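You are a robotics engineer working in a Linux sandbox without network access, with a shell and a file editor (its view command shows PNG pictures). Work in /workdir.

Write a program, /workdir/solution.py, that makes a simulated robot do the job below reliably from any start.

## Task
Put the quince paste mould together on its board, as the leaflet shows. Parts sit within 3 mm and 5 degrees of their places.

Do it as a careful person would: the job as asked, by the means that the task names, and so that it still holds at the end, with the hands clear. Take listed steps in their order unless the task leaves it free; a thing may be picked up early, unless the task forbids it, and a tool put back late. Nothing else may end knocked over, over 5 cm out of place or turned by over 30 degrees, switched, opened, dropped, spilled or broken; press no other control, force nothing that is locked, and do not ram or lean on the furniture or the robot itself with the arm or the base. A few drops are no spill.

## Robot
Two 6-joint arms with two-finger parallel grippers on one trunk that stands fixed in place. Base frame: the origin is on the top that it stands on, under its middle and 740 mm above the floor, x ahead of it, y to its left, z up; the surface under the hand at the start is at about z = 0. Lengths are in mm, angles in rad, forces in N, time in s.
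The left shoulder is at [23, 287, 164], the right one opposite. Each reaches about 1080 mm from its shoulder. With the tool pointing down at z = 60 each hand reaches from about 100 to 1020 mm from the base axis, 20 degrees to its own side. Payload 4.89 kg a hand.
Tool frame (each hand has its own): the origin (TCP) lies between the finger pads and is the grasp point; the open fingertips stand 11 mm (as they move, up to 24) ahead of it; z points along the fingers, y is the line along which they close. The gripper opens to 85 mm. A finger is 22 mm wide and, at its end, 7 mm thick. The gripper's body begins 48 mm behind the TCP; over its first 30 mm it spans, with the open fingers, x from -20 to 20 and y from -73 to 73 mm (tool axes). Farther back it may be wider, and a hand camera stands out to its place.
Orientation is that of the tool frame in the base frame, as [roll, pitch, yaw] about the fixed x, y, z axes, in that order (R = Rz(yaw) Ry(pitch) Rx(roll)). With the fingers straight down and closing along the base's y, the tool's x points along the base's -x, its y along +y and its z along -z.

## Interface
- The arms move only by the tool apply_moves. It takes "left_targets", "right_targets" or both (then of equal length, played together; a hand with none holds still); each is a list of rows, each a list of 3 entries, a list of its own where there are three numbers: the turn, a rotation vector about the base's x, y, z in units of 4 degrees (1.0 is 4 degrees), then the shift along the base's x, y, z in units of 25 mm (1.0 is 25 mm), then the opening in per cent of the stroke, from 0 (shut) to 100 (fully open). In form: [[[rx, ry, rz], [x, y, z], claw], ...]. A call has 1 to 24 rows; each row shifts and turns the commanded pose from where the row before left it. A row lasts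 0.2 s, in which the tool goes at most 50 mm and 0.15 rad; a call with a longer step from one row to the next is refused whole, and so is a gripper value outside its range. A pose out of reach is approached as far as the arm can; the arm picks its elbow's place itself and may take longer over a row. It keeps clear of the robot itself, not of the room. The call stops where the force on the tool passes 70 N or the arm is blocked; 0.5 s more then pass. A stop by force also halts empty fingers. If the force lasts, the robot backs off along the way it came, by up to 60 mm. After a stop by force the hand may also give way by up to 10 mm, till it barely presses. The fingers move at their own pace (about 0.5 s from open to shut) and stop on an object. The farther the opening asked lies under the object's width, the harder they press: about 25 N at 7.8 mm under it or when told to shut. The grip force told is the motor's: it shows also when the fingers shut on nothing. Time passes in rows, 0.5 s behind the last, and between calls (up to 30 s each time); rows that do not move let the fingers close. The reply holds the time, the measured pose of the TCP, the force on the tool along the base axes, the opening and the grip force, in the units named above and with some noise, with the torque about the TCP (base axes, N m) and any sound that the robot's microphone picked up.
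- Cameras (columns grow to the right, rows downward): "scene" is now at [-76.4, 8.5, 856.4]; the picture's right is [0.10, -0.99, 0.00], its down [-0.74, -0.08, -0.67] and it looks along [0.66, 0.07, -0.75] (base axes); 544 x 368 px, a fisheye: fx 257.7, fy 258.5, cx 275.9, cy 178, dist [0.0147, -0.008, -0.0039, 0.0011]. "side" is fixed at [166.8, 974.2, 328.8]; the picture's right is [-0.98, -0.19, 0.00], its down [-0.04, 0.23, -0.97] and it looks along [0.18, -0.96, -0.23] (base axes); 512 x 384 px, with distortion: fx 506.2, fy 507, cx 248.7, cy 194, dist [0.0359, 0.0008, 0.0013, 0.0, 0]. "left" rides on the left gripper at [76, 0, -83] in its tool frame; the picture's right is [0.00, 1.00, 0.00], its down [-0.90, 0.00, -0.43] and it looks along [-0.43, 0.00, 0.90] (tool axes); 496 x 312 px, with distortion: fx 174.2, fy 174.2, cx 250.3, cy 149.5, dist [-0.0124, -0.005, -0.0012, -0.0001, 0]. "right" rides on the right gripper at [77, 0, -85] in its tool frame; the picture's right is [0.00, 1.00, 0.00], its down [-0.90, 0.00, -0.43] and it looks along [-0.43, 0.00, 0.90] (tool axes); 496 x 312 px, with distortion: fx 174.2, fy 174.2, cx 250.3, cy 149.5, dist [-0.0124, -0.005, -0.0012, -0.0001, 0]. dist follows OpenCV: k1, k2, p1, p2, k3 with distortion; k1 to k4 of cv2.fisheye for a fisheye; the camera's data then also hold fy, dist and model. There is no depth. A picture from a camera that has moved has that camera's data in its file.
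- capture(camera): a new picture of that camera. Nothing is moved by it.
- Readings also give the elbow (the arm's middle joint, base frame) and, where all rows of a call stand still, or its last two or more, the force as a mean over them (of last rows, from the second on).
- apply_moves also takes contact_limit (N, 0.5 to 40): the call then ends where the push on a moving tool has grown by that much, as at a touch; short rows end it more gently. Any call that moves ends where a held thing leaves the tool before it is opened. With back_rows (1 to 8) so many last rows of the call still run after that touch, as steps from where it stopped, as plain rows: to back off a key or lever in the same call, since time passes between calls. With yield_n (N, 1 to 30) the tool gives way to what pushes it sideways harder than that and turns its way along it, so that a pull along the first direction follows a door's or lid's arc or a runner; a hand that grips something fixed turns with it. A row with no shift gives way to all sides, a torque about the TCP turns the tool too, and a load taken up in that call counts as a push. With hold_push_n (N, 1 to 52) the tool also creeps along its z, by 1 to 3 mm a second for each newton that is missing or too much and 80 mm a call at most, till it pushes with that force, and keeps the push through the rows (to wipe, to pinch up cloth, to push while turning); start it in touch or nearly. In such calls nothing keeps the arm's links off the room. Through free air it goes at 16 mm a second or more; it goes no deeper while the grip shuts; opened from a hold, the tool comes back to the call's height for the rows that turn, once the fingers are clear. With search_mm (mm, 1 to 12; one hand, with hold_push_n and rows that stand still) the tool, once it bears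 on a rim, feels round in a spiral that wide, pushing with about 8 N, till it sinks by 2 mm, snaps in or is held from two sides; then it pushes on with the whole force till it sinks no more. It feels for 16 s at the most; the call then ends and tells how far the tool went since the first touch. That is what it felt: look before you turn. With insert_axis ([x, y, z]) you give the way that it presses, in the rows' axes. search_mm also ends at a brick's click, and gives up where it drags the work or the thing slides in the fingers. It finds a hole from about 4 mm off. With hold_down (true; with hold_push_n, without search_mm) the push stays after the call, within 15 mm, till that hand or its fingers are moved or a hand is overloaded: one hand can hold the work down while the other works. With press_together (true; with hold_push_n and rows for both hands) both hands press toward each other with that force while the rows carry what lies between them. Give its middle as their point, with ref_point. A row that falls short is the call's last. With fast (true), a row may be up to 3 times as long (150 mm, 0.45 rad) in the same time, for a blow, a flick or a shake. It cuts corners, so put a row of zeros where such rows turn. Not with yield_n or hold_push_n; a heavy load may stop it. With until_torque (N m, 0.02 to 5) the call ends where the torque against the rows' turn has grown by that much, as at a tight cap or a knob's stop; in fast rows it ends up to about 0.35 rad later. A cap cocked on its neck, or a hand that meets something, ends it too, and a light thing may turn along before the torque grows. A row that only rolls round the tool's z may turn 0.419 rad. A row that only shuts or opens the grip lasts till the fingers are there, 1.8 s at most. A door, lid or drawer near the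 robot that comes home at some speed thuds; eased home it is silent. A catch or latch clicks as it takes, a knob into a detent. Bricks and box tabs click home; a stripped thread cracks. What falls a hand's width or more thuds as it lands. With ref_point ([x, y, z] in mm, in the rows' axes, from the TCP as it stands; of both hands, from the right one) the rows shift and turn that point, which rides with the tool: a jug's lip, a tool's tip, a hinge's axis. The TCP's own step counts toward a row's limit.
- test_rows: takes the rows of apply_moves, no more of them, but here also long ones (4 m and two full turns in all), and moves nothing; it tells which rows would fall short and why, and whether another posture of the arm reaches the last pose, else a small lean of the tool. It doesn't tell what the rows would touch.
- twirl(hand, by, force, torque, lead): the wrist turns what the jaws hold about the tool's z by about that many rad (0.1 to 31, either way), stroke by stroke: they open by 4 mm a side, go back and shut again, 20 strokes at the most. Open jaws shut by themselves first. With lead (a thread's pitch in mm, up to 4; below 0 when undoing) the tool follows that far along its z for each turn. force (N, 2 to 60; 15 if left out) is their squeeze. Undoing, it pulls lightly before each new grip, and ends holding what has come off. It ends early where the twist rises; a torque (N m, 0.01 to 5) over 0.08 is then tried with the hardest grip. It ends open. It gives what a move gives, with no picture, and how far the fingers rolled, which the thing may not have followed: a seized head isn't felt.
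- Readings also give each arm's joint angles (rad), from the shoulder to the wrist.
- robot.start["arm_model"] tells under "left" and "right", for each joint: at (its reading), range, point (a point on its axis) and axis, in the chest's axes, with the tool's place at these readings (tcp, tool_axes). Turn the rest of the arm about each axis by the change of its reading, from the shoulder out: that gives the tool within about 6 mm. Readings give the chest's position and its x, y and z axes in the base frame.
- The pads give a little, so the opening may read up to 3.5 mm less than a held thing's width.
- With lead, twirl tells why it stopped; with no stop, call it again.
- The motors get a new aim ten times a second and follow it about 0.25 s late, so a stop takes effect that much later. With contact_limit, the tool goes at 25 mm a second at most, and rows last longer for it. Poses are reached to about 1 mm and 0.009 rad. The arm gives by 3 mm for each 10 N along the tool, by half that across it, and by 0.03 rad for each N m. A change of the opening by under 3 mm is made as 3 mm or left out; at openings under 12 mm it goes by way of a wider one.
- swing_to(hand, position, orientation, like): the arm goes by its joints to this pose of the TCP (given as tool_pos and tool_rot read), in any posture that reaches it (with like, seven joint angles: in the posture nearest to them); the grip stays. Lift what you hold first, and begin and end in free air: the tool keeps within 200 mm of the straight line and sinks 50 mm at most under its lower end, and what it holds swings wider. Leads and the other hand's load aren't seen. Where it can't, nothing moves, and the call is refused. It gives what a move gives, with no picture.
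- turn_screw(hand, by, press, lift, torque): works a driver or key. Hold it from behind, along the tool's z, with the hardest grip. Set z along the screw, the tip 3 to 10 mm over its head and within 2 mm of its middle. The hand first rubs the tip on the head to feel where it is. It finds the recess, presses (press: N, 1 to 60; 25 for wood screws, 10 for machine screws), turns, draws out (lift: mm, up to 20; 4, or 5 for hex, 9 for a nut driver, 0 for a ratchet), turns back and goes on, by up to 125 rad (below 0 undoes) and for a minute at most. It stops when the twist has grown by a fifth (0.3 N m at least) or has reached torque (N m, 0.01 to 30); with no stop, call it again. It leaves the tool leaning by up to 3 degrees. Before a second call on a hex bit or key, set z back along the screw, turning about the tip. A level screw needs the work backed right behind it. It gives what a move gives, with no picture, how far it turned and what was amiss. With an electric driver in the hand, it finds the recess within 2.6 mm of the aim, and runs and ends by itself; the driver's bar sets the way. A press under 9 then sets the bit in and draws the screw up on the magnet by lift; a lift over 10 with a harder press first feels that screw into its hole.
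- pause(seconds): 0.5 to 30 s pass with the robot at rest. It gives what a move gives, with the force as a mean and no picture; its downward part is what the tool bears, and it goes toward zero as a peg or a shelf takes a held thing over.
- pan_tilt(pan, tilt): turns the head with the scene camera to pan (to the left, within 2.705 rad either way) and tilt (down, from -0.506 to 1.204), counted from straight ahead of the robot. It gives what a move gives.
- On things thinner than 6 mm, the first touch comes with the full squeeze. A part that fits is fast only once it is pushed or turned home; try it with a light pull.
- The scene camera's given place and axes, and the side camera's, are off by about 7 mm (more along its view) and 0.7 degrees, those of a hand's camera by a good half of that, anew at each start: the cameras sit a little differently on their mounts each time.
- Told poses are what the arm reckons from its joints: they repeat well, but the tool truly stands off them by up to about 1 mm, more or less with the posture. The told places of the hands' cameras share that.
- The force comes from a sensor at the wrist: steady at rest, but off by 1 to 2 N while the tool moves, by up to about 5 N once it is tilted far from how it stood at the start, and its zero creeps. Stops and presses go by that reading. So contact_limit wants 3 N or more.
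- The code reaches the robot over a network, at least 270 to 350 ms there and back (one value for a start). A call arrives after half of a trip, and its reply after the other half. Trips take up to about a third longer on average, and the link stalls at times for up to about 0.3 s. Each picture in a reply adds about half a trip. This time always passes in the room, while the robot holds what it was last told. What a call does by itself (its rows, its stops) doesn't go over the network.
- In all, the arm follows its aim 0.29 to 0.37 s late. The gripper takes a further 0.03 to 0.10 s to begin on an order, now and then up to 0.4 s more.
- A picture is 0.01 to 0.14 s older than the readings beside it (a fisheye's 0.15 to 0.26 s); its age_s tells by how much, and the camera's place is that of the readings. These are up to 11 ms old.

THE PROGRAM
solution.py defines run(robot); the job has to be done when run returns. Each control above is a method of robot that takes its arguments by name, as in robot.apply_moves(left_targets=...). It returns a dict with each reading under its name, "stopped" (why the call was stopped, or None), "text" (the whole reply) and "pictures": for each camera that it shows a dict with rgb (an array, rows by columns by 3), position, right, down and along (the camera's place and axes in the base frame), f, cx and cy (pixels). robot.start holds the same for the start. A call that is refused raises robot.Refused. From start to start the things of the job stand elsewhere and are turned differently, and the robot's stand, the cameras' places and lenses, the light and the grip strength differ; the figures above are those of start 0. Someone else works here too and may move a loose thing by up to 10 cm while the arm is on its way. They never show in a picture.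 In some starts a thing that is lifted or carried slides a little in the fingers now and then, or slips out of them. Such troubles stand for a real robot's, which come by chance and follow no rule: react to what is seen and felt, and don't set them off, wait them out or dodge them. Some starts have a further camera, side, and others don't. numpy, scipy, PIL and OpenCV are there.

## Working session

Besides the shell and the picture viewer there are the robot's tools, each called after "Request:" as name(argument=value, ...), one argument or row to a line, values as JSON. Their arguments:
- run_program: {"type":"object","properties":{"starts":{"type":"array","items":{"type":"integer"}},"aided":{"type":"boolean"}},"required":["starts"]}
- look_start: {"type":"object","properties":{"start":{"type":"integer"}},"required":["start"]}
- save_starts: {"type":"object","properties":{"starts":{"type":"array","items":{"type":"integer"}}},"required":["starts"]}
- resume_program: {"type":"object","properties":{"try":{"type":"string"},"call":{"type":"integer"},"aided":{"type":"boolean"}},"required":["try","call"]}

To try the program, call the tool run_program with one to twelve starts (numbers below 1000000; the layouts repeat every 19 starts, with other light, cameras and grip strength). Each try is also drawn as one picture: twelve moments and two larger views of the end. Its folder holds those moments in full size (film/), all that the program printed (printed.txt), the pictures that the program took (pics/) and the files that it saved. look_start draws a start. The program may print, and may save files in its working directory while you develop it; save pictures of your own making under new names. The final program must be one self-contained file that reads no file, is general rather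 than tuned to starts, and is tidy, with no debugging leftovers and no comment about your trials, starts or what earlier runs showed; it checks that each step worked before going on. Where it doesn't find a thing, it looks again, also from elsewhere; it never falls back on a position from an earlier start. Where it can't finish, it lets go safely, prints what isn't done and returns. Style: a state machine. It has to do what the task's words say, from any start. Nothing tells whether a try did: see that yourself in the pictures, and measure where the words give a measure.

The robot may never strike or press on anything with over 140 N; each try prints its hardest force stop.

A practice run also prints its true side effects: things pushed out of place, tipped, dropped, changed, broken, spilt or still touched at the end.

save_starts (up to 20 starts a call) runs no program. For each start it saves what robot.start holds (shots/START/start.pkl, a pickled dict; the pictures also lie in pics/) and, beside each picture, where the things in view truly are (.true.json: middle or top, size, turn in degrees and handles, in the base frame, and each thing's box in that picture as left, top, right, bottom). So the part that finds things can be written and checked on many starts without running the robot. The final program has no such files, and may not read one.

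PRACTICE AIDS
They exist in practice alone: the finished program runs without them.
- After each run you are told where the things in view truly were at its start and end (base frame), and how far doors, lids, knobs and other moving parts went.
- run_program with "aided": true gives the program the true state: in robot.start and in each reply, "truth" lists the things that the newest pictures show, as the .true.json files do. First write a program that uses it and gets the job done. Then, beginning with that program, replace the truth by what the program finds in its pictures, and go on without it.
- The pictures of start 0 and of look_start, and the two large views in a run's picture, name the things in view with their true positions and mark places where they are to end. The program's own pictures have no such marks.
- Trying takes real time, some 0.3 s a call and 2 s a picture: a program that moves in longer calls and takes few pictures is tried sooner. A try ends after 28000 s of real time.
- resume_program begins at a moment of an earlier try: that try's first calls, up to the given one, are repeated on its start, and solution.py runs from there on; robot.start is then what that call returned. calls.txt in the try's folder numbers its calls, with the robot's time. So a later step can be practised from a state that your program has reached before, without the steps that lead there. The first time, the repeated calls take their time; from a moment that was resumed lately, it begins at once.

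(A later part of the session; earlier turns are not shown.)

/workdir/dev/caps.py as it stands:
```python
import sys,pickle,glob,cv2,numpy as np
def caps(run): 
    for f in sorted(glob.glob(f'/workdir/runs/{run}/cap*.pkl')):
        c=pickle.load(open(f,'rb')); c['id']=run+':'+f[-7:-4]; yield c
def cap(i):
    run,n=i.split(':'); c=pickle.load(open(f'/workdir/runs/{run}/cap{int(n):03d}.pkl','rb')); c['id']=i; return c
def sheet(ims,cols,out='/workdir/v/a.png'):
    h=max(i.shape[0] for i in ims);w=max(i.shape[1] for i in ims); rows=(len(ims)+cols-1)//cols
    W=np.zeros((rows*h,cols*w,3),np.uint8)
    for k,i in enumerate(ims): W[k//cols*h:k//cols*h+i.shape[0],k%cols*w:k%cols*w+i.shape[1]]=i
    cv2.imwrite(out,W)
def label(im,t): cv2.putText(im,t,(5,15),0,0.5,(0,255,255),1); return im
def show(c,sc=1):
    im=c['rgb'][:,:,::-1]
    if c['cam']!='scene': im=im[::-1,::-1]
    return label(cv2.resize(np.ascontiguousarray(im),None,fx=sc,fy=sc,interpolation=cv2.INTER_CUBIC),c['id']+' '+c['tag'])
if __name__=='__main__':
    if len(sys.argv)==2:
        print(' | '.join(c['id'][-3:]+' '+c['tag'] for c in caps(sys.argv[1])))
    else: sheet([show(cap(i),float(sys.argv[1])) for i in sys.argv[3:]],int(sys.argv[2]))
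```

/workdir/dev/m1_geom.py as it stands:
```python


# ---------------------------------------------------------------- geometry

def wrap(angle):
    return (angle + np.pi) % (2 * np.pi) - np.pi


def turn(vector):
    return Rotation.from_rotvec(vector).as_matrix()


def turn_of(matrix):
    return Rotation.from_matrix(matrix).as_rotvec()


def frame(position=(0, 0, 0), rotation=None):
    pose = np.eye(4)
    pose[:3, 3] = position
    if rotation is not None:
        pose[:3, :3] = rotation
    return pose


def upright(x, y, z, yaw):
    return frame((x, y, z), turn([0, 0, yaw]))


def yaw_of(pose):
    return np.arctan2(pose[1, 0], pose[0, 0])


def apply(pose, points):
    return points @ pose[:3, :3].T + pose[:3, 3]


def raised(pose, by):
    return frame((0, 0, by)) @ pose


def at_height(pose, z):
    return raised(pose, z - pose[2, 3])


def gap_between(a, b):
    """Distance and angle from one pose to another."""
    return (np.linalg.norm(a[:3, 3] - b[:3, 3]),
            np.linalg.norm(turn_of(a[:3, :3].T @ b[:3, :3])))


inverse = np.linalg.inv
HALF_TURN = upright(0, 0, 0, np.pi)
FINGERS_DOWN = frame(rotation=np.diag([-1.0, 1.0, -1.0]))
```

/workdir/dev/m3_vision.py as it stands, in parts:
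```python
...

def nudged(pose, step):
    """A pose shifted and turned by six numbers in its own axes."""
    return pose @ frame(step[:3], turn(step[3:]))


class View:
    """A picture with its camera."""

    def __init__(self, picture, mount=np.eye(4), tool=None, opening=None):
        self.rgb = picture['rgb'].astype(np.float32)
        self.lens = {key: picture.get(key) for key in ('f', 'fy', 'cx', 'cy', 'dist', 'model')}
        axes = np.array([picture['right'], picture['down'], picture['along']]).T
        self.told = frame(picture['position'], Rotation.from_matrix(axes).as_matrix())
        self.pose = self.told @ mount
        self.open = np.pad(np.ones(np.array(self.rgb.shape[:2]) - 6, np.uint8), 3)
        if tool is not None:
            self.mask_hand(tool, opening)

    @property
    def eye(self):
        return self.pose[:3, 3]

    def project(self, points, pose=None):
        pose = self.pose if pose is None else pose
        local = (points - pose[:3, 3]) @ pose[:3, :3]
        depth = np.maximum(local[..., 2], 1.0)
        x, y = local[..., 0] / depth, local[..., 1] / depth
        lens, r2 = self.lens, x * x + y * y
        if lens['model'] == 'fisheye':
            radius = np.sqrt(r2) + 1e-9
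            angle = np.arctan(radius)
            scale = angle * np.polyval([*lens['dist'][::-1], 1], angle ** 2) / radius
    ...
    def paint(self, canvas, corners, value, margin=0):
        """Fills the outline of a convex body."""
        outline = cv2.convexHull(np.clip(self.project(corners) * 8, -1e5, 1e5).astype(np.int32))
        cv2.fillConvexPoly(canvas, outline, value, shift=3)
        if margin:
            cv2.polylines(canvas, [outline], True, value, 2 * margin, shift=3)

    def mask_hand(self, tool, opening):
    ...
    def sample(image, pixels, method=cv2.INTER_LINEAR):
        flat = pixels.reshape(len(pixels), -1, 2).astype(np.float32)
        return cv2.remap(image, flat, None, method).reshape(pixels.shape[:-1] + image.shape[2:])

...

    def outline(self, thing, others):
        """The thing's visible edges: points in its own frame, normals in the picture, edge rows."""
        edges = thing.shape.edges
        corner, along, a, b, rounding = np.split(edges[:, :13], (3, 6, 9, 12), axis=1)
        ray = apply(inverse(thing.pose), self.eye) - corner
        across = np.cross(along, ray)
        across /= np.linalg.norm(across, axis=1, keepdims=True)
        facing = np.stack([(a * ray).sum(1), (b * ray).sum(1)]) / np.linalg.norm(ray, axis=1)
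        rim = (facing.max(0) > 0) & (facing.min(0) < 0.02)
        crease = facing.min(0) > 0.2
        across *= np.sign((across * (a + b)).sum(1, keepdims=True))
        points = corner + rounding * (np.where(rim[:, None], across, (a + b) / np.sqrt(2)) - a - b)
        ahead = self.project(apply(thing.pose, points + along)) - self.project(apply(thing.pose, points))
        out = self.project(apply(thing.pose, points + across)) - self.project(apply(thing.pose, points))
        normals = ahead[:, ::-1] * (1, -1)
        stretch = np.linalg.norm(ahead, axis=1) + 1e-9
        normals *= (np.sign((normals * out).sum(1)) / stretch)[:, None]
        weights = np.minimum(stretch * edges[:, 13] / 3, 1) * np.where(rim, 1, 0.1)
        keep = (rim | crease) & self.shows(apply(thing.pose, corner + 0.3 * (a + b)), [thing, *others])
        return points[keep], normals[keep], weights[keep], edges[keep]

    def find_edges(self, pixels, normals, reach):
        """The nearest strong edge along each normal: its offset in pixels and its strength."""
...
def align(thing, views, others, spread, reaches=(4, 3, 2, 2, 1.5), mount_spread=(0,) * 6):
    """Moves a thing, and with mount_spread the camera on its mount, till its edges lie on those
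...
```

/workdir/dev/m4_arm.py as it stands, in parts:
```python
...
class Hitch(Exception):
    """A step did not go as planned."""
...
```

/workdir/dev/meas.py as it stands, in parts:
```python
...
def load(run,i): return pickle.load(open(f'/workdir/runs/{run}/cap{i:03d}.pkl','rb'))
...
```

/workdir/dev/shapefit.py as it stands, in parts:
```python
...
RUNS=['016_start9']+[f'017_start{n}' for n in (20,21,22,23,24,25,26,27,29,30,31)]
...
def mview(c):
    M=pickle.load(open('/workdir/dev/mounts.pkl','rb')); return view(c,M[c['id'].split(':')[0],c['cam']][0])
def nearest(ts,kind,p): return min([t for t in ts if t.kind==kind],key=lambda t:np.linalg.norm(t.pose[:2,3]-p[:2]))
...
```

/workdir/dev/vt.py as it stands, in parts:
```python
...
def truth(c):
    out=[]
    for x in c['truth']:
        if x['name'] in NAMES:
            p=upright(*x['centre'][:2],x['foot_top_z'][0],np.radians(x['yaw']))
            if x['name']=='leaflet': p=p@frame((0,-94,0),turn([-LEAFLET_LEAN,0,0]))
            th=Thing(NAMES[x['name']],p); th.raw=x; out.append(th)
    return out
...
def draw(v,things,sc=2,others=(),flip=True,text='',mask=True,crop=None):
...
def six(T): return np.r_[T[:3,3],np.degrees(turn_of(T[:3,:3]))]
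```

View /workdir/v/a.png

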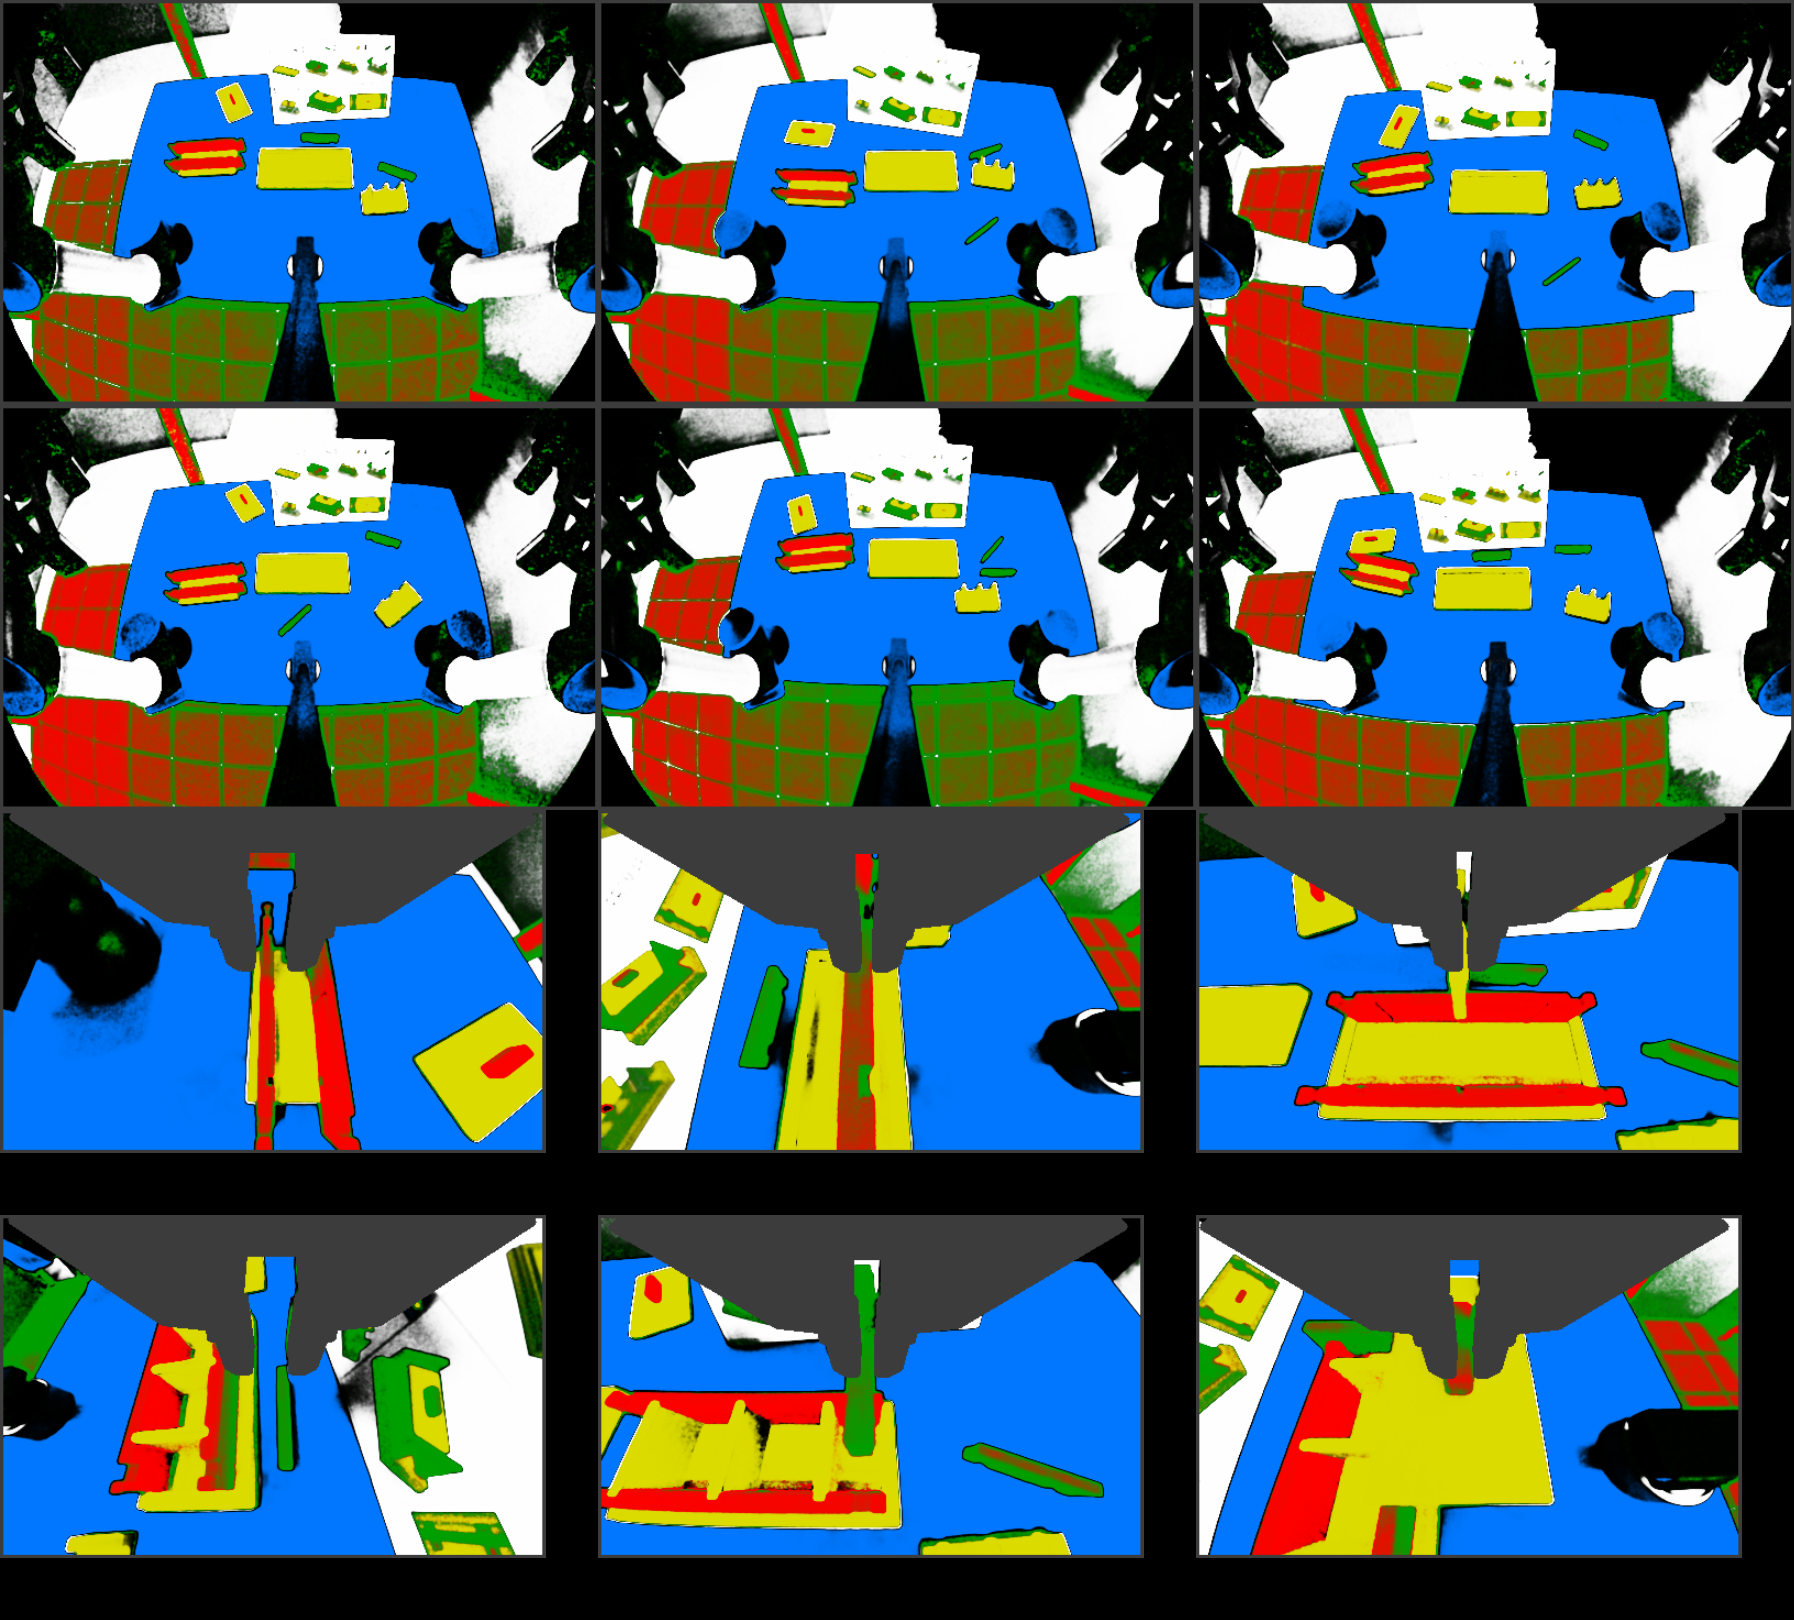

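```bash
cd /workdir/dev; cp m2_parts.py old/m2_v1.py; cp m3_vision.py old/m3_v1.py
cat > m2_parts.py <<'E'


# ---------------------------------------------------------------- the kit

TABLE, PALE, RED, DARK, PAPER, OTHER = range(6)


def block(material, x, y, z, rounding=1.0):
    """A box as a row: low corner, high corner, rounding of the edges along x, y and z, material.
    A single number stands for a span centred on zero."""
    spans = [(-span / 2, span / 2) if np.isscalar(span) else span for span in (x, y, z)]
    return np.r_[np.min(spans, axis=1), np.max(spans, axis=1), np.ones(3) * rounding, material]


def pair(middle, width):
    return [(sign * middle - width / 2, sign * middle + width / 2) for sign in (1, -1)]


class Shape:
    """A union of rounded boxes, with sample points on its edges and cells on its faces."""

    def __init__(self, boxes):
        self.boxes = np.array(boxes)
        self.low, self.high = self.boxes[:, :3], self.boxes[:, 3:6]
        self.middle = (self.low.min(0) + self.high.max(0)) / 2
        self.size = self.high.max(0) - self.low.min(0)
        self.corners = self.middle + self.size * list(itertools.product((-0.5, 0.5), repeat=3))
        self.edges = self.sample_edges()
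        self.cells, self.normals, self.areas, self.materials = self.sample_faces()
        self.centres = self.cells.mean(1)

    def distance(self, points):
        beyond = np.maximum(self.low - points[..., None, :], points[..., None, :] - self.high)
        return (np.linalg.norm(np.maximum(beyond, 0), axis=-1) + np.minimum(beyond.max(-1), 0)).min(-1)

    def sample_edges(self):
        """Rows of: point, direction, the normals of both faces, rounding, length."""
        axes, rows = np.eye(3), []
        for box, k, i, j in itertools.product(self.boxes, range(3), (1, -1), (1, -1)):
            middle, half = (box[:3] + box[3:6]) / 2, (box[3:6] - box[:3]) / 2
            along, a, b = axes[k], i * axes[k - 2], j * axes[k - 1]
            spacing = np.clip(half[k] / 4, 1.5, 6)
            count = int((2 * half[k] - 1.5) / spacing)
            steps = (np.arange(count) - (count - 1) / 2) * spacing
            points = middle + (a + b) * half + steps[:, None] * along
            free = np.min([self.distance(points + 0.2 * way) for way in (a + b, a - b, b - a)], axis=0) > 0
            rows += [[*point, *along, *a, *b, box[6 + k], spacing] for point in points[free]]
        return np.array(rows)

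    def sample_faces(self, count=260):
        """The cells' corners, normals, areas and materials."""
        axes, rows = np.eye(3), []
        spacing = np.sqrt(2 * self.size @ np.roll(self.size, 1) / count)
        for box, k, sign in itertools.product(self.boxes, range(3), (1, -1)):
            middle, size, normal = (box[:3] + box[3:6]) / 2, box[3:6] - box[:3], sign * axes[k]
            counts = np.where(axes[k], 1, np.maximum(np.round(size / spacing), 1)).astype(int)
            grid = np.array(list(itertools.product(*[(np.arange(n) + 0.5) / n - 0.5 for n in counts])))
            points = middle + (grid + normal / 2) * size
            a, b = axes[[k - 1, k - 2]] * size / counts / 2
            rows += [(point + [a + b, a - b, -a - b, b - a], normal, 4 * a.sum() * b.sum(), int(box[9]))
                     for point in points[self.distance(points + 0.2 * normal) > 0]]
        return map(np.array, zip(*rows))

    def blocks(self, points, eye):
        """Which of the points the shape hides from the eye."""
        ray = eye - points
        ray = np.where(np.abs(ray) < 1e-9, 1e-9, ray)[:, None]
        a, b = (self.low - points[:, None]) / ray, (self.high - points[:, None]) / ray
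        enter, leave = np.minimum(a, b).max(-1), np.maximum(a, b).min(-1)
        return ((enter < leave) & (leave > 0) & (enter < 1)).any(-1)


# Each origin lies under the middle, x runs along the length, z is up. A side's grooves face -y.
BOXES = dict(
    board=[block(PALE, 300, 136, (0, 20), 6), block(PALE, 260.5, 67.6, (20, 28), 0.3),
           *[block(PALE, 260.5, y, (20, 34), (2.8, 0, 0)) for y in pair(55.75, 16.2)],
           *[block(PALE, x, 128, (20, 34), (0, 2.8, 0)) for x in pair(137.95, 15.4)]],
    side=[block(RED, 260, 12, (0, 8), 0), block(RED, 209.4, (-1.1, 6), (8, 70), (0, 1.2, 0)),
          *[block(RED, x, (-6, -1.1), (8, 70), (0, 2.7, 0.6)) for x in pair(40, 71.4) + pair(94.5, 20.4)],
          *[block(RED, x, 12, (8, 58), 0) for x in pair(112, 14.6)],
          *[block(RED, x, 12, (8, 70), (0, 1.2, 0)) for x in pair(124.65, 10.7)]],
    wall=[block(PALE, 80, 7.6, (0, 61), (0, 1.3, 0))],
    bar=[block(DARK, 127.6, 13.8, (12, 42), 0.6),
         *[block(DARK, x, 13.8, (0, 12), 0.6) for x in [69] + pair(55.9, 15.8)]],
    lid=[block(PALE, 175.8, 94.8, (6, 14), 0.4), block(RED, 56, 16, (14, 38), 1.5),
         *[block(PALE, x, 69, (0, 6)) for x in pair(40, 69)]],
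    long_rack=[block(PALE, 200, 104, (0, 12)),
               *[block(PALE, 200, y, (12, 26)) for y in [50] + pair(45.5, 13)]],
    short_rack=[block(PALE, 70, 140, (0, 12)),
                *[block(PALE, 70, y, (12, 26)) for y in pair(25, 40) + pair(62.5, 15)]],
    leaflet=[block(PAPER, 420, 4, (0, 297))])
LEAFLET_LEAN = frame(rotation=turn([np.radians(-27), 0, 0]))


class Seat(NamedTuple):
    """Where a part stands in a rack or in the mould."""
    kind: str
    x: float
    y: float
    z: float
    quarter_turns: int = 0

    @property
    def pose(self):
        return upright(self.x, self.y, self.z, self.quarter_turns * np.pi / 2)


RACK_SEATS = dict(long_rack=(Seat('side', 0, 32, 12), Seat('side', 0, -32, 12, 2)),
                  short_rack=tuple(Seat('wall', 0, y, 12) for y in (-50, 0, 50)))
STEPS = (Seat('side', 0, 41.5, 20), Seat('side', 0, -41.5, 20, 2),
         *[Seat('wall', x, 0, 28, 1) for x in (0, 80, -80)],
         *[Seat('bar', x, 0, 66, 1) for x in (112, -112)],
         Seat('lid', 0, 0, 84))


@functools.lru_cache(maxsize=None)
def shape_of(kind, load=()):
    boxes = list(BOXES[kind])
    for seat in load:
        for box in BOXES[seat.kind]:
            ends = apply(seat.pose, box[:6].reshape(2, 3))
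            boxes.append(block(box[9], *ends.T, np.abs(seat.pose[:3, :3]) @ box[6:9]))
    return Shape(boxes)


@dataclass(eq=False)
class Thing:
    """Something on the table, with the seats in it that are taken."""
    kind: str
    pose: np.ndarray
    load: tuple = ()

    @property
    def shape(self):
        return shape_of(self.kind, self.load)

    @property
    def middle(self):
        return apply(self.pose, self.shape.middle)
E
cat > m0_head.py <<'E'
import functools
import itertools
from dataclasses import dataclass
from typing import NamedTuple

import cv2
import numpy as np
from scipy.spatial.transform import Rotation
E
python3 - <<'E'
import pickle,numpy as np
np.set_printoptions(precision=3,suppress=True)
for m,C in pickle.load(open('gauss.pkl','rb')):
    C=C+np.diag([.03,.03,.1])**2; s=np.sqrt(np.diag(C)); print(m,s,(C/np.outer(s,s))[[0,0,1],[1,2,2]])
E
python3 - <<'E'
import sys; sys.path.insert(0,'.')
from caps import *
c=cap('017_start21:0'); print({k:(v if k not in('rgb','truth') else '') for k,v in c.items()}); print(c['truth'][0] if isinstance(c['truth'],list) else c['truth'])
E
```

```text
[ 0.015 -0.01   0.003] [0.052 0.044 0.217] [-0.482  0.096 -0.359]
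[ 0.541 -0.726 -0.107] [0.074 0.082 0.442] [-0.686 -0.641  0.441]
[ 0.773 -0.632 -0.559] [0.087 0.106 0.422] [-0.683 -0.523  0.451]
[ 0.6   -0.404 -0.965] [0.08  0.087 0.398] [-0.702 -0.095 -0.286]
[ 0.294 -0.345  0.525] [0.034 0.034 0.167] [-0.101 -0.011 -0.084]
{'position': array([-101.2,    0. ,  830.5]), 'right': array([-2.e-04, -1.e+00,  0.e+00]), 'down': array([-9.323e-01,  1.000e-04, -3.616e-01]), 'along': array([ 3.616e-01, -1.000e-04, -9.323e-01]), 'f': 257.7, 'cx': 275.9, 'cy': 178.0, 'fy': 258.5, 'dist': array([ 0.0147, -0.008 , -0.0039,  0.0011]), 'model': 'fisheye', 'age_s': 0.164, 'rgb': '', 'tag': 'survey', 'cam': 'scene', 'truth': '', 'left_tool_pos': [23.1, 182.0, 700.5], 'left_tool_rot': [3.142, 0.003, 2.006], 'left_width': 85.1, 'right_tool_pos': [23.1, -182.8, 700.1], 'right_tool_rot': [-3.14, 0.0, -2.005], 'right_width': 85.1, 'id': '017_start21:0'}
{'name': 'mould side', 'centre': [376.0, 326.0, 47.0], 'size': [260.0, 12.0, 70.0], 'yaw': -88.0, 'tilt': 0, 'foot_top_z': [12.0, 82.0]}
```

```bash
cd /workdir/dev; python3 - <<'E'
s=open('old/m3_v1.py').read()
s=s.replace('''def nudged(pose, step):
    """A pose shifted and turned by six numbers in its own axes."""
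    return pose @ frame(step[:3], turn(step[3:]))

''','''def nudged(pose, step):
    """A pose shifted and turned by six numbers in its own axes."""
    return pose @ frame(step[:3], turn(step[3:]))


# For each material: mean, spread and correlations of log(R/G), log(B/G) and log(G) over the table's.
COLOURS = [((0.015, -0.010, 0.00), (0.052, 0.044, 0.22), (-0.48, 0.10, -0.36)),
           ((0.541, -0.726, -0.11), (0.074, 0.082, 0.44), (-0.69, -0.64, 0.44)),
           ((0.773, -0.632, -0.56), (0.087, 0.106, 0.42), (-0.68, -0.52, 0.45)),
           ((0.600, -0.404, -0.97), (0.080, 0.087, 0.40), (-0.70, -0.10, -0.29)),
           ((0.294, -0.345, 0.53), (0.040, 0.040, 0.25), (-0.10, 0.00, -0.08))]


def match_materials(rgb, usable):
    """How well each pixel fits each material, from 0 to 1."""
    logs = np.log(cv2.GaussianBlur(rgb, (0, 0), 0.7) + 6)
    blue = usable & (logs[..., 2] > np.maximum(logs[..., 0] + 0.25, logs[..., 1])) & (rgb[..., 2] > 44)
    if blue.sum() < 200:
        raise Hitch('the picture shows no table')
    features = (logs - np.median(logs[blue], axis=0)) @ [[1, 0, 0], [-1, -1, 1], [0, 1, 0]]
    densities = []
    for mean, spread, (a, b, c) in COLOURS:
        covariance = np.array([[1, a, b], [a, 1, c], [b, c, 1]]) * np.outer(spread, spread)
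        distance = ((features - mean) @ inverse(covariance) * (features - mean)).sum(-1)
        densities.append(np.exp(-distance / 2) / np.sqrt(np.linalg.det(covariance)))
    chances = np.dstack(densities + [np.full(usable.shape, 0.5)])
    chances /= chances.sum(-1, keepdims=True)
    chances[..., [RED, DARK]] += 0.5 * chances[..., [DARK, RED]]
    return chances.astype(np.float32)

''')
s=s.replace('''            self.mask_hand(tool, opening)

''','''            self.mask_hand(tool, opening)
        self.matches = match_materials(self.rgb, self.open > 0)

''',1)
s=s.replace('''    def outline(self, thing, others):''','''    def render(self, things, table):
        """Which thing each pixel should show, of what material and how far away."""
        cells = np.vstack([apply(thing.pose, thing.shape.cells) for thing in things] + [np.empty((0, 4, 3))])
        owners = np.repeat(np.arange(len(things)), [len(thing.shape.cells) for thing in things])
        materials = np.concatenate([thing.shape.materials for thing in things] + [[TABLE, OTHER]])
        depths = np.linalg.norm(cells.mean(1) - self.eye, axis=1)
        outlines = np.clip(self.project(cells) * 8, -1e5, 1e5).astype(np.int32)
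        index = np.full(self.open.shape, -1, np.int32)
        self.paint(index, table[self.faces(table)], -2)
        for cell in np.argsort(-depths):
            if self.faces(cells[cell]).all():
                cv2.fillConvexPoly(index, outlines[cell], int(cell), shift=3)
        return np.r_[owners, -1, -1][index], materials[index], np.r_[depths, np.inf, np.inf][index]

    def faces(self, points):
        return (points - self.eye) @ self.pose[:3, 2] > 15

    def matches_of(self, materials):
        return np.take_along_axis(self.matches, materials[..., None], -1)[..., 0]

    def outline(self, thing, others):''')
open('m3_vision.py','w').write(s)
E
cat >> m3_vision.py <<'E'


class Clues:
    """What the known things leave unexplained in a picture."""

    def __init__(self, view, known, table):
        self.view = view
        _, materials, self.depths = view.render(known, table)
        explained = np.zeros(materials.shape, np.float32)
        for material in np.unique(materials):
            region = cv2.dilate((materials == material).astype(np.uint8), np.ones((3, 3)))
            explained = np.maximum(explained, region * (1 if material >= PAPER else view.matches[..., material]))
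        self.gains = (view.matches - np.maximum(explained, 0.3)[..., None]) * view.open[..., None]

    def gain_at(self, points, materials):
        """How much better the picture is explained with these materials at these points."""
        view = self.view
        columns, rows = np.moveaxis(view.project(points) + 0.5, -1, 0)
        rows = np.clip(rows, 0, view.open.shape[0] - 1).astype(int)
        columns = np.clip(columns, 0, view.open.shape[1] - 1).astype(int)
        in_front = np.linalg.norm(points - view.eye, axis=-1) < self.depths[rows, columns] + 10
        return self.gains[rows, columns, materials] * in_front

    def score(self, shape, poses):
        rotations, shifts = poses[:, :3, :3], poses[:, :3, 3]
        eyes = np.einsum('nij,ni->nj', rotations, self.view.eye - shifts)
        facing = eyes @ shape.normals.T - (shape.centres * shape.normals).sum(1)
        pose, cell = np.nonzero(facing > 0)
        points = np.einsum('nij,nj->ni', rotations[pose], shape.centres[cell]) + shifts[pose]
        sizes = shape.areas[cell] * facing[pose, cell] / np.linalg.norm(points - self.view.eye, axis=1)
        return np.bincount(pose, sizes * self.gain_at(points, shape.materials[cell]), len(poses))


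RANDOM = np.random.default_rng(0)


def posed(shape, middles, rotations):
    poses = np.tile(np.eye(4), (len(middles), 1, 1))
    poses[:, :3, :3], poses[:, :3, 3] = rotations, middles - rotations @ shape.middle
    return poses


def climb(shape, poses, judge, spread, budget=500):
    """Improves the best of the poses by random steps that get smaller; returns a few, best first."""
    scores = judge(poses)
    for scale in np.geomspace(1, 0.08, 10):
        poses = poses[np.argsort(-scores)[:max(int(budget * scale / 6), 4)]]
        parents = np.repeat(poses, budget // len(poses), axis=0)
        steps = RANDOM.normal(size=(len(parents), 6)) * spread * scale
        steps[::len(parents) // len(poses)] = 0
        children = posed(shape, parents[:, :3, :3] @ shape.middle + parents[:, :3, 3] + steps[:, :3],
                         turn(steps[:, 3:]) @ parents[:, :3, :3])
        scores = judge(children).reshape(len(poses), -1)
        poses = children[np.arange(len(poses)) * scores.shape[1] + scores.argmax(1)]
        scores = scores.max(1)
    return poses[np.argsort(-scores)]


def hunt(thing, views, known, table, spots):
    """Finds a thing, standing as it does, somewhere among the spots on the table."""
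    shape, clues = thing.shape, [Clues(view, known, table) for view in views]
    points = spots + (0, 0, thing.middle[2])
    promise = sum(np.max([clue.gain_at(points, material) for material in set(shape.materials)], axis=0)
                  for clue in clues)
    weights = np.maximum(promise, 0) ** 2 + 1e-6
    middles = RANDOM.choice(points, 1200, p=weights / weights.sum())
    yaws = RANDOM.uniform(-np.pi, np.pi, (len(middles), 1))
    poses = posed(shape, middles, turn(yaws * (0, 0, 1)) @ thing.pose[:3, :3])
    thing.pose = climb(shape, poses, lambda poses: sum(clue.score(shape, poses) for clue in clues),
                       np.array([14, 14, 0, 0, 0, 0.25]))[0]


def support(thing, views, known, table):
    """How far the colours and the edges in the pictures bear a thing out, each up to 1."""
    gained = changed = found = length = 0
    for view in views:
        without, with_it = view.render(known, table)[1], view.render(known + [thing], table)[1]
        differs = (with_it != without) & (without < PAPER) & (view.open > 0)
        gained += (view.matches_of(with_it) - view.matches_of(without))[differs].sum()
        changed += differs.sum()
        points, normals, weights, _ = view.outline(thing, known)
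        if len(points):
            offsets, strengths = view.find_edges(view.project(apply(thing.pose, points)), normals, 2)
            found += weights @ ((np.abs(offsets) < 1) & (strengths > 0.06))
            length += weights.sum()
    return gained / (changed + 30), found / (length + 3)
E
sed -i 's/^exec(/class Hitch(Exception): pass\nexec(/' vt.py
sed -i "s/p=p@frame((0,-94,0),turn(\[-LEAFLET_LEAN,0,0\]))/p=p@frame((0,-94,0))@LEAFLET_LEAN/" vt.py
cat > t8.py <<'E'
from shapefit import *
def table_of(v):
    grid=np.stack(np.meshgrid(np.arange(-400,1100,10.),np.arange(-900,900,10.),[0.],indexing='ij'),-1)[:,:,0]
    blue=v.sample(v.matches[...,TABLE]*v.open,v.project(grid))>.5
    xs=np.flatnonzero(blue.sum(1)>30); ys=np.flatnonzero(blue.sum(0)>30)
    return grid[xs[0]:xs[-1]+1,ys[0]:ys[-1]+1].reshape(-1,3)
if __name__=='__main__':
  ims=[]
  for run in RUNS+['017_start32']:
    t0=time.time(); c=cap(run+':0'); v=view(c); table=table_of(v); known=[]; ts=truth(c); out=[]
    for kind in('leaflet','board','long_rack','lid','short_rack','bar','bar'):
        th=Thing(kind,LEAFLET_LEAN if kind=='leaflet' else np.eye(4),RACK_SEATS.get(kind,()))
        hunt(th,[v],known,table,table); 
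        if kind!='leaflet': align(th,[v],known,(8,8,0,0,0,.1),reaches=(2,1.5))
        s=support(th,[v],known,table); known.append(th)
        tt=[t for t in ts if t.kind==kind]
        e=six(inverse(frame(nearest(tt,kind,th.pose[:3,3]).pose[:3,3]))@th.pose)[:2] if tt else None
        out.append(f'{kind} {s[0]:.2f} {s[1]:.2f} '+(f'({e[0]:.0f},{e[1]:.0f},{np.degrees(wrap(2*(yaw_of(th.pose)-yaw_of(nearest(tt,kind,th.pose[:3,3]).pose)))/2):.0f})' if tt else ''))
    print(run,table[0,:2],table[-1,:2],f'{time.time()-t0:.1f}s',' | '.join(out))
    ims.append(draw(v,known,2,crop=(90,20,460,290)))
  sheet(ims[-6:],3)
E
python3 t8.py
```

```text
016_start9 [ -30. -660.] [820. 660.] 2.3s leaflet 0.58 0.62  | board 0.86 0.74  | long_rack 0.81 0.81  | lid 0.74 0.92 (26,7,0) | short_rack 0.70 0.87  | bar 0.49 0.84 (22,-2,-1) | bar 0.31 0.87 (22,-4,1)
017_start20 [-100. -700.] [730. 590.] 1.9s leaflet 0.63 0.47  | board 0.86 0.82  | long_rack 0.69 0.83  | lid 0.64 0.90 (-11,-5,-1) | short_rack 0.72 0.85  | bar 0.53 0.87 (-12,-0,0) | bar 0.26 0.88 (-11,1,-0)
017_start21 [-100. -670.] [750. 650.] 2.0s leaflet 0.58 0.41  | board 0.86 0.71  | long_rack 0.79 0.90  | lid 0.70 0.94 (8,1,-0) | short_rack 0.77 0.85  | bar 0.57 0.90 (5,-4,-0) | bar 0.56 0.88 (3,-10,-0)
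017_start22 [-100. -660.] [740. 650.] 2.0s leaflet 0.73 0.24  | board 0.88 0.71  | long_rack 0.81 0.81  | lid 0.70 0.91 (7,-7,-2) | short_rack 0.72 0.84  | bar 0.52 0.83 (-3,-8,-1) | bar 0.32 0.88 (-11,-10,-2)
017_start23 [-100. -670.] [730. 620.] 2.0s leaflet 0.64 0.23  | board 0.81 0.77  | long_rack 0.70 0.88  | lid 0.66 0.93 (-8,22,1) | short_rack 0.65 0.88  | bar 0.31 0.87 (-6,26,2) | bar 0.36 0.91 (-2,22,0)
017_start24 [ -40. -720.] [780. 560.] 2.0s leaflet 0.60 0.28  | board 0.79 0.70  | long_rack 0.70 0.87  | lid 0.66 0.93 (-1,11,-0) | short_rack 0.60 0.82  | bar 0.38 0.89 (-11,18,1) | bar 0.29 0.85 (-10,25,-1)
017_start25 [-180. -650.] [670. 660.] 2.0s leaflet 0.67 0.23  | board 0.88 0.61  | long_rack 0.76 0.89  | lid 0.75 0.93 (33,8,-0) | short_rack 0.73 0.89  | bar 0.45 0.91 (19,-1,-1) | bar 0.39 0.91 (16,5,-1)
017_start26 [ -90. -650.] [750. 650.] 2.1s leaflet 0.66 0.33  | board 0.85 0.83  | long_rack 0.75 0.90  | lid 0.72 0.93 (7,7,-0) | short_rack 0.76 0.90  | bar 0.45 0.91 (5,4,0) | bar 0.33 0.91 (3,4,0)
017_start27 [ -30. -680.] [800. 610.] 2.0s leaflet 0.60 0.18  | board 0.80 0.77  | long_rack 0.71 0.80  | lid 0.66 0.93 (10,10,0) | short_rack 0.66 0.87  | bar 0.37 0.88 (11,16,0) | bar 0.20 0.89 (9,17,0)
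017_start29 [-150. -600.] [690. 710.] 1.9s leaflet 0.60 0.18  | board 0.88 0.92  | long_rack 0.76 0.81  | lid 0.74 0.93 (2,8,-0) | short_rack 0.75 0.92  | bar 0.45 0.90 (0,4,0) | bar 0.65 0.65 (1,5,-1)
017_start30 [-140. -590.] [690. 700.] 1.9s leaflet 0.68 0.29  | board 0.86 0.89  | long_rack 0.71 0.78  | lid 0.73 0.94 (5,5,-0) | short_rack 0.70 0.86  | bar 0.35 0.84 (-2,7,2) | bar 0.34 0.91 (1,6,-1)
017_start31 [ -40. -690.] [800. 610.] 1.8s leaflet 0.61 0.25  | board 0.93 0.87  | long_rack 0.74 0.87  | lid 0.69 0.94 (5,7,-0) | short_rack 0.73 0.85  | bar 0.34 0.91 (3,4,1) | bar 0.19 0.89 (4,5,-0)
017_start32 [ -90. -740.] [750. 570.] 1.8s leaflet 0.60 0.49  | board 0.88 0.91  | long_rack 0.77 0.88  | lid 0.77 0.94 (9,15,-0) | short_rack 0.73 0.83  | bar 0.54 0.86 (7,11,0) | bar 0.54 0.90 (6,10,0)
```

View /workdir/v/a.png

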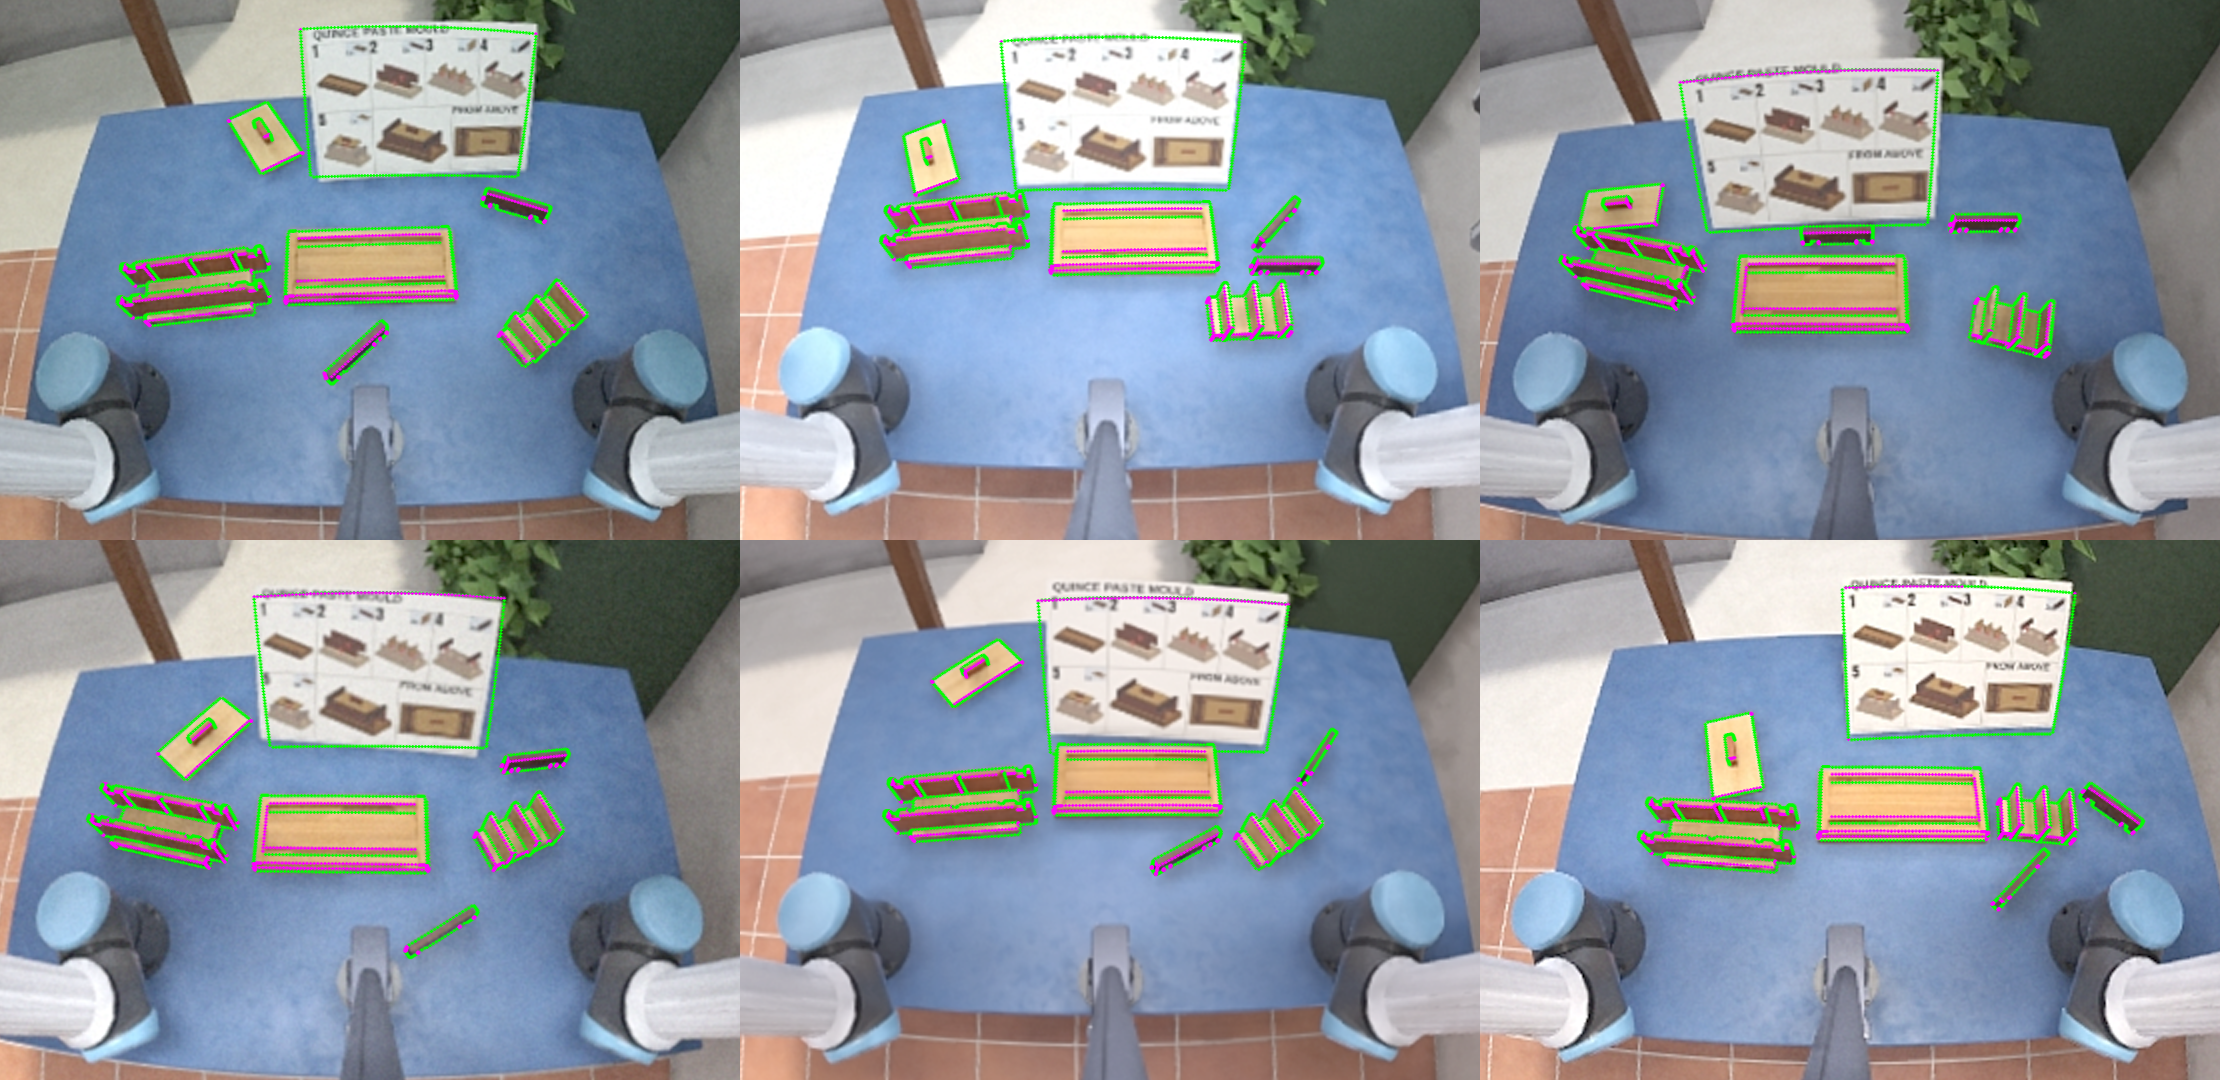

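```bash
cd /workdir/dev; cat > t9.py <<'E'
from shapefit import *
ims=[]
for run in RUNS[:9]:
    al=list(caps(run)); ts=[t for c in al for t in truth(c) if t.kind=='leaflet']
    if not ts: continue
    th=ts[0]; p0=th.pose.copy()
    cs=[c for c in al if c['tag'].split()[0] in('cal','done')]
    vs=[mview(c) for c in cs]
    align(th,vs,[],(8,8,8,.04,0,.02),reaches=(8,6,4,3,2,2))
    print(run,th.raw['size'],six(inverse(p0)@th.pose),th.pose[2,3])
    if run in RUNS[2:4]: ims+=[draw(v,[th],1) for v in vs[:6]]
sheet(ims,4)
E
python3 t9.py
```

```text
016_start9 [420.0, 193.0, 265.0] [ 1.72 -4.34  2.41 -2.05 -0.   -0.22] 4.118943629940013
017_start20 [420.0, 193.0, 265.0] [-0.2  -3.81  2.92 -3.07  0.   -0.96] 4.3348093155164475
017_start21 [420.0, 193.0, 265.0] [-2.01 -2.62  2.04 -2.27 -0.   -0.22] 3.0073972325632345
017_start22 [420.0, 193.0, 265.0] [ 0.47 -5.11  2.74 -3.12  0.   -0.84] 4.761022062977167
017_start23 [420.0, 193.0, 265.0] [-1.13 -3.21  2.49 -1.29  0.   -0.27] 3.6770331447594145
017_start24 [420.0, 193.0, 265.0] [ 0.26 -2.62  1.87 -2.76 -0.   -0.34] 2.857286424682943
017_start25 [420.0, 193.0, 265.0] [-0.24 -4.13  2.7  -2.7   0.    0.14] 4.279327556447439
017_start26 [420.0, 193.0, 265.0] [-1.91 -2.19  2.23 -2.14 -0.   -0.34] 2.9814581082082685
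017_start27 [420.0, 193.0, 265.0] [-1.   -2.62  2.03 -2.31 -0.   -0.02] 2.9972097378031153
```

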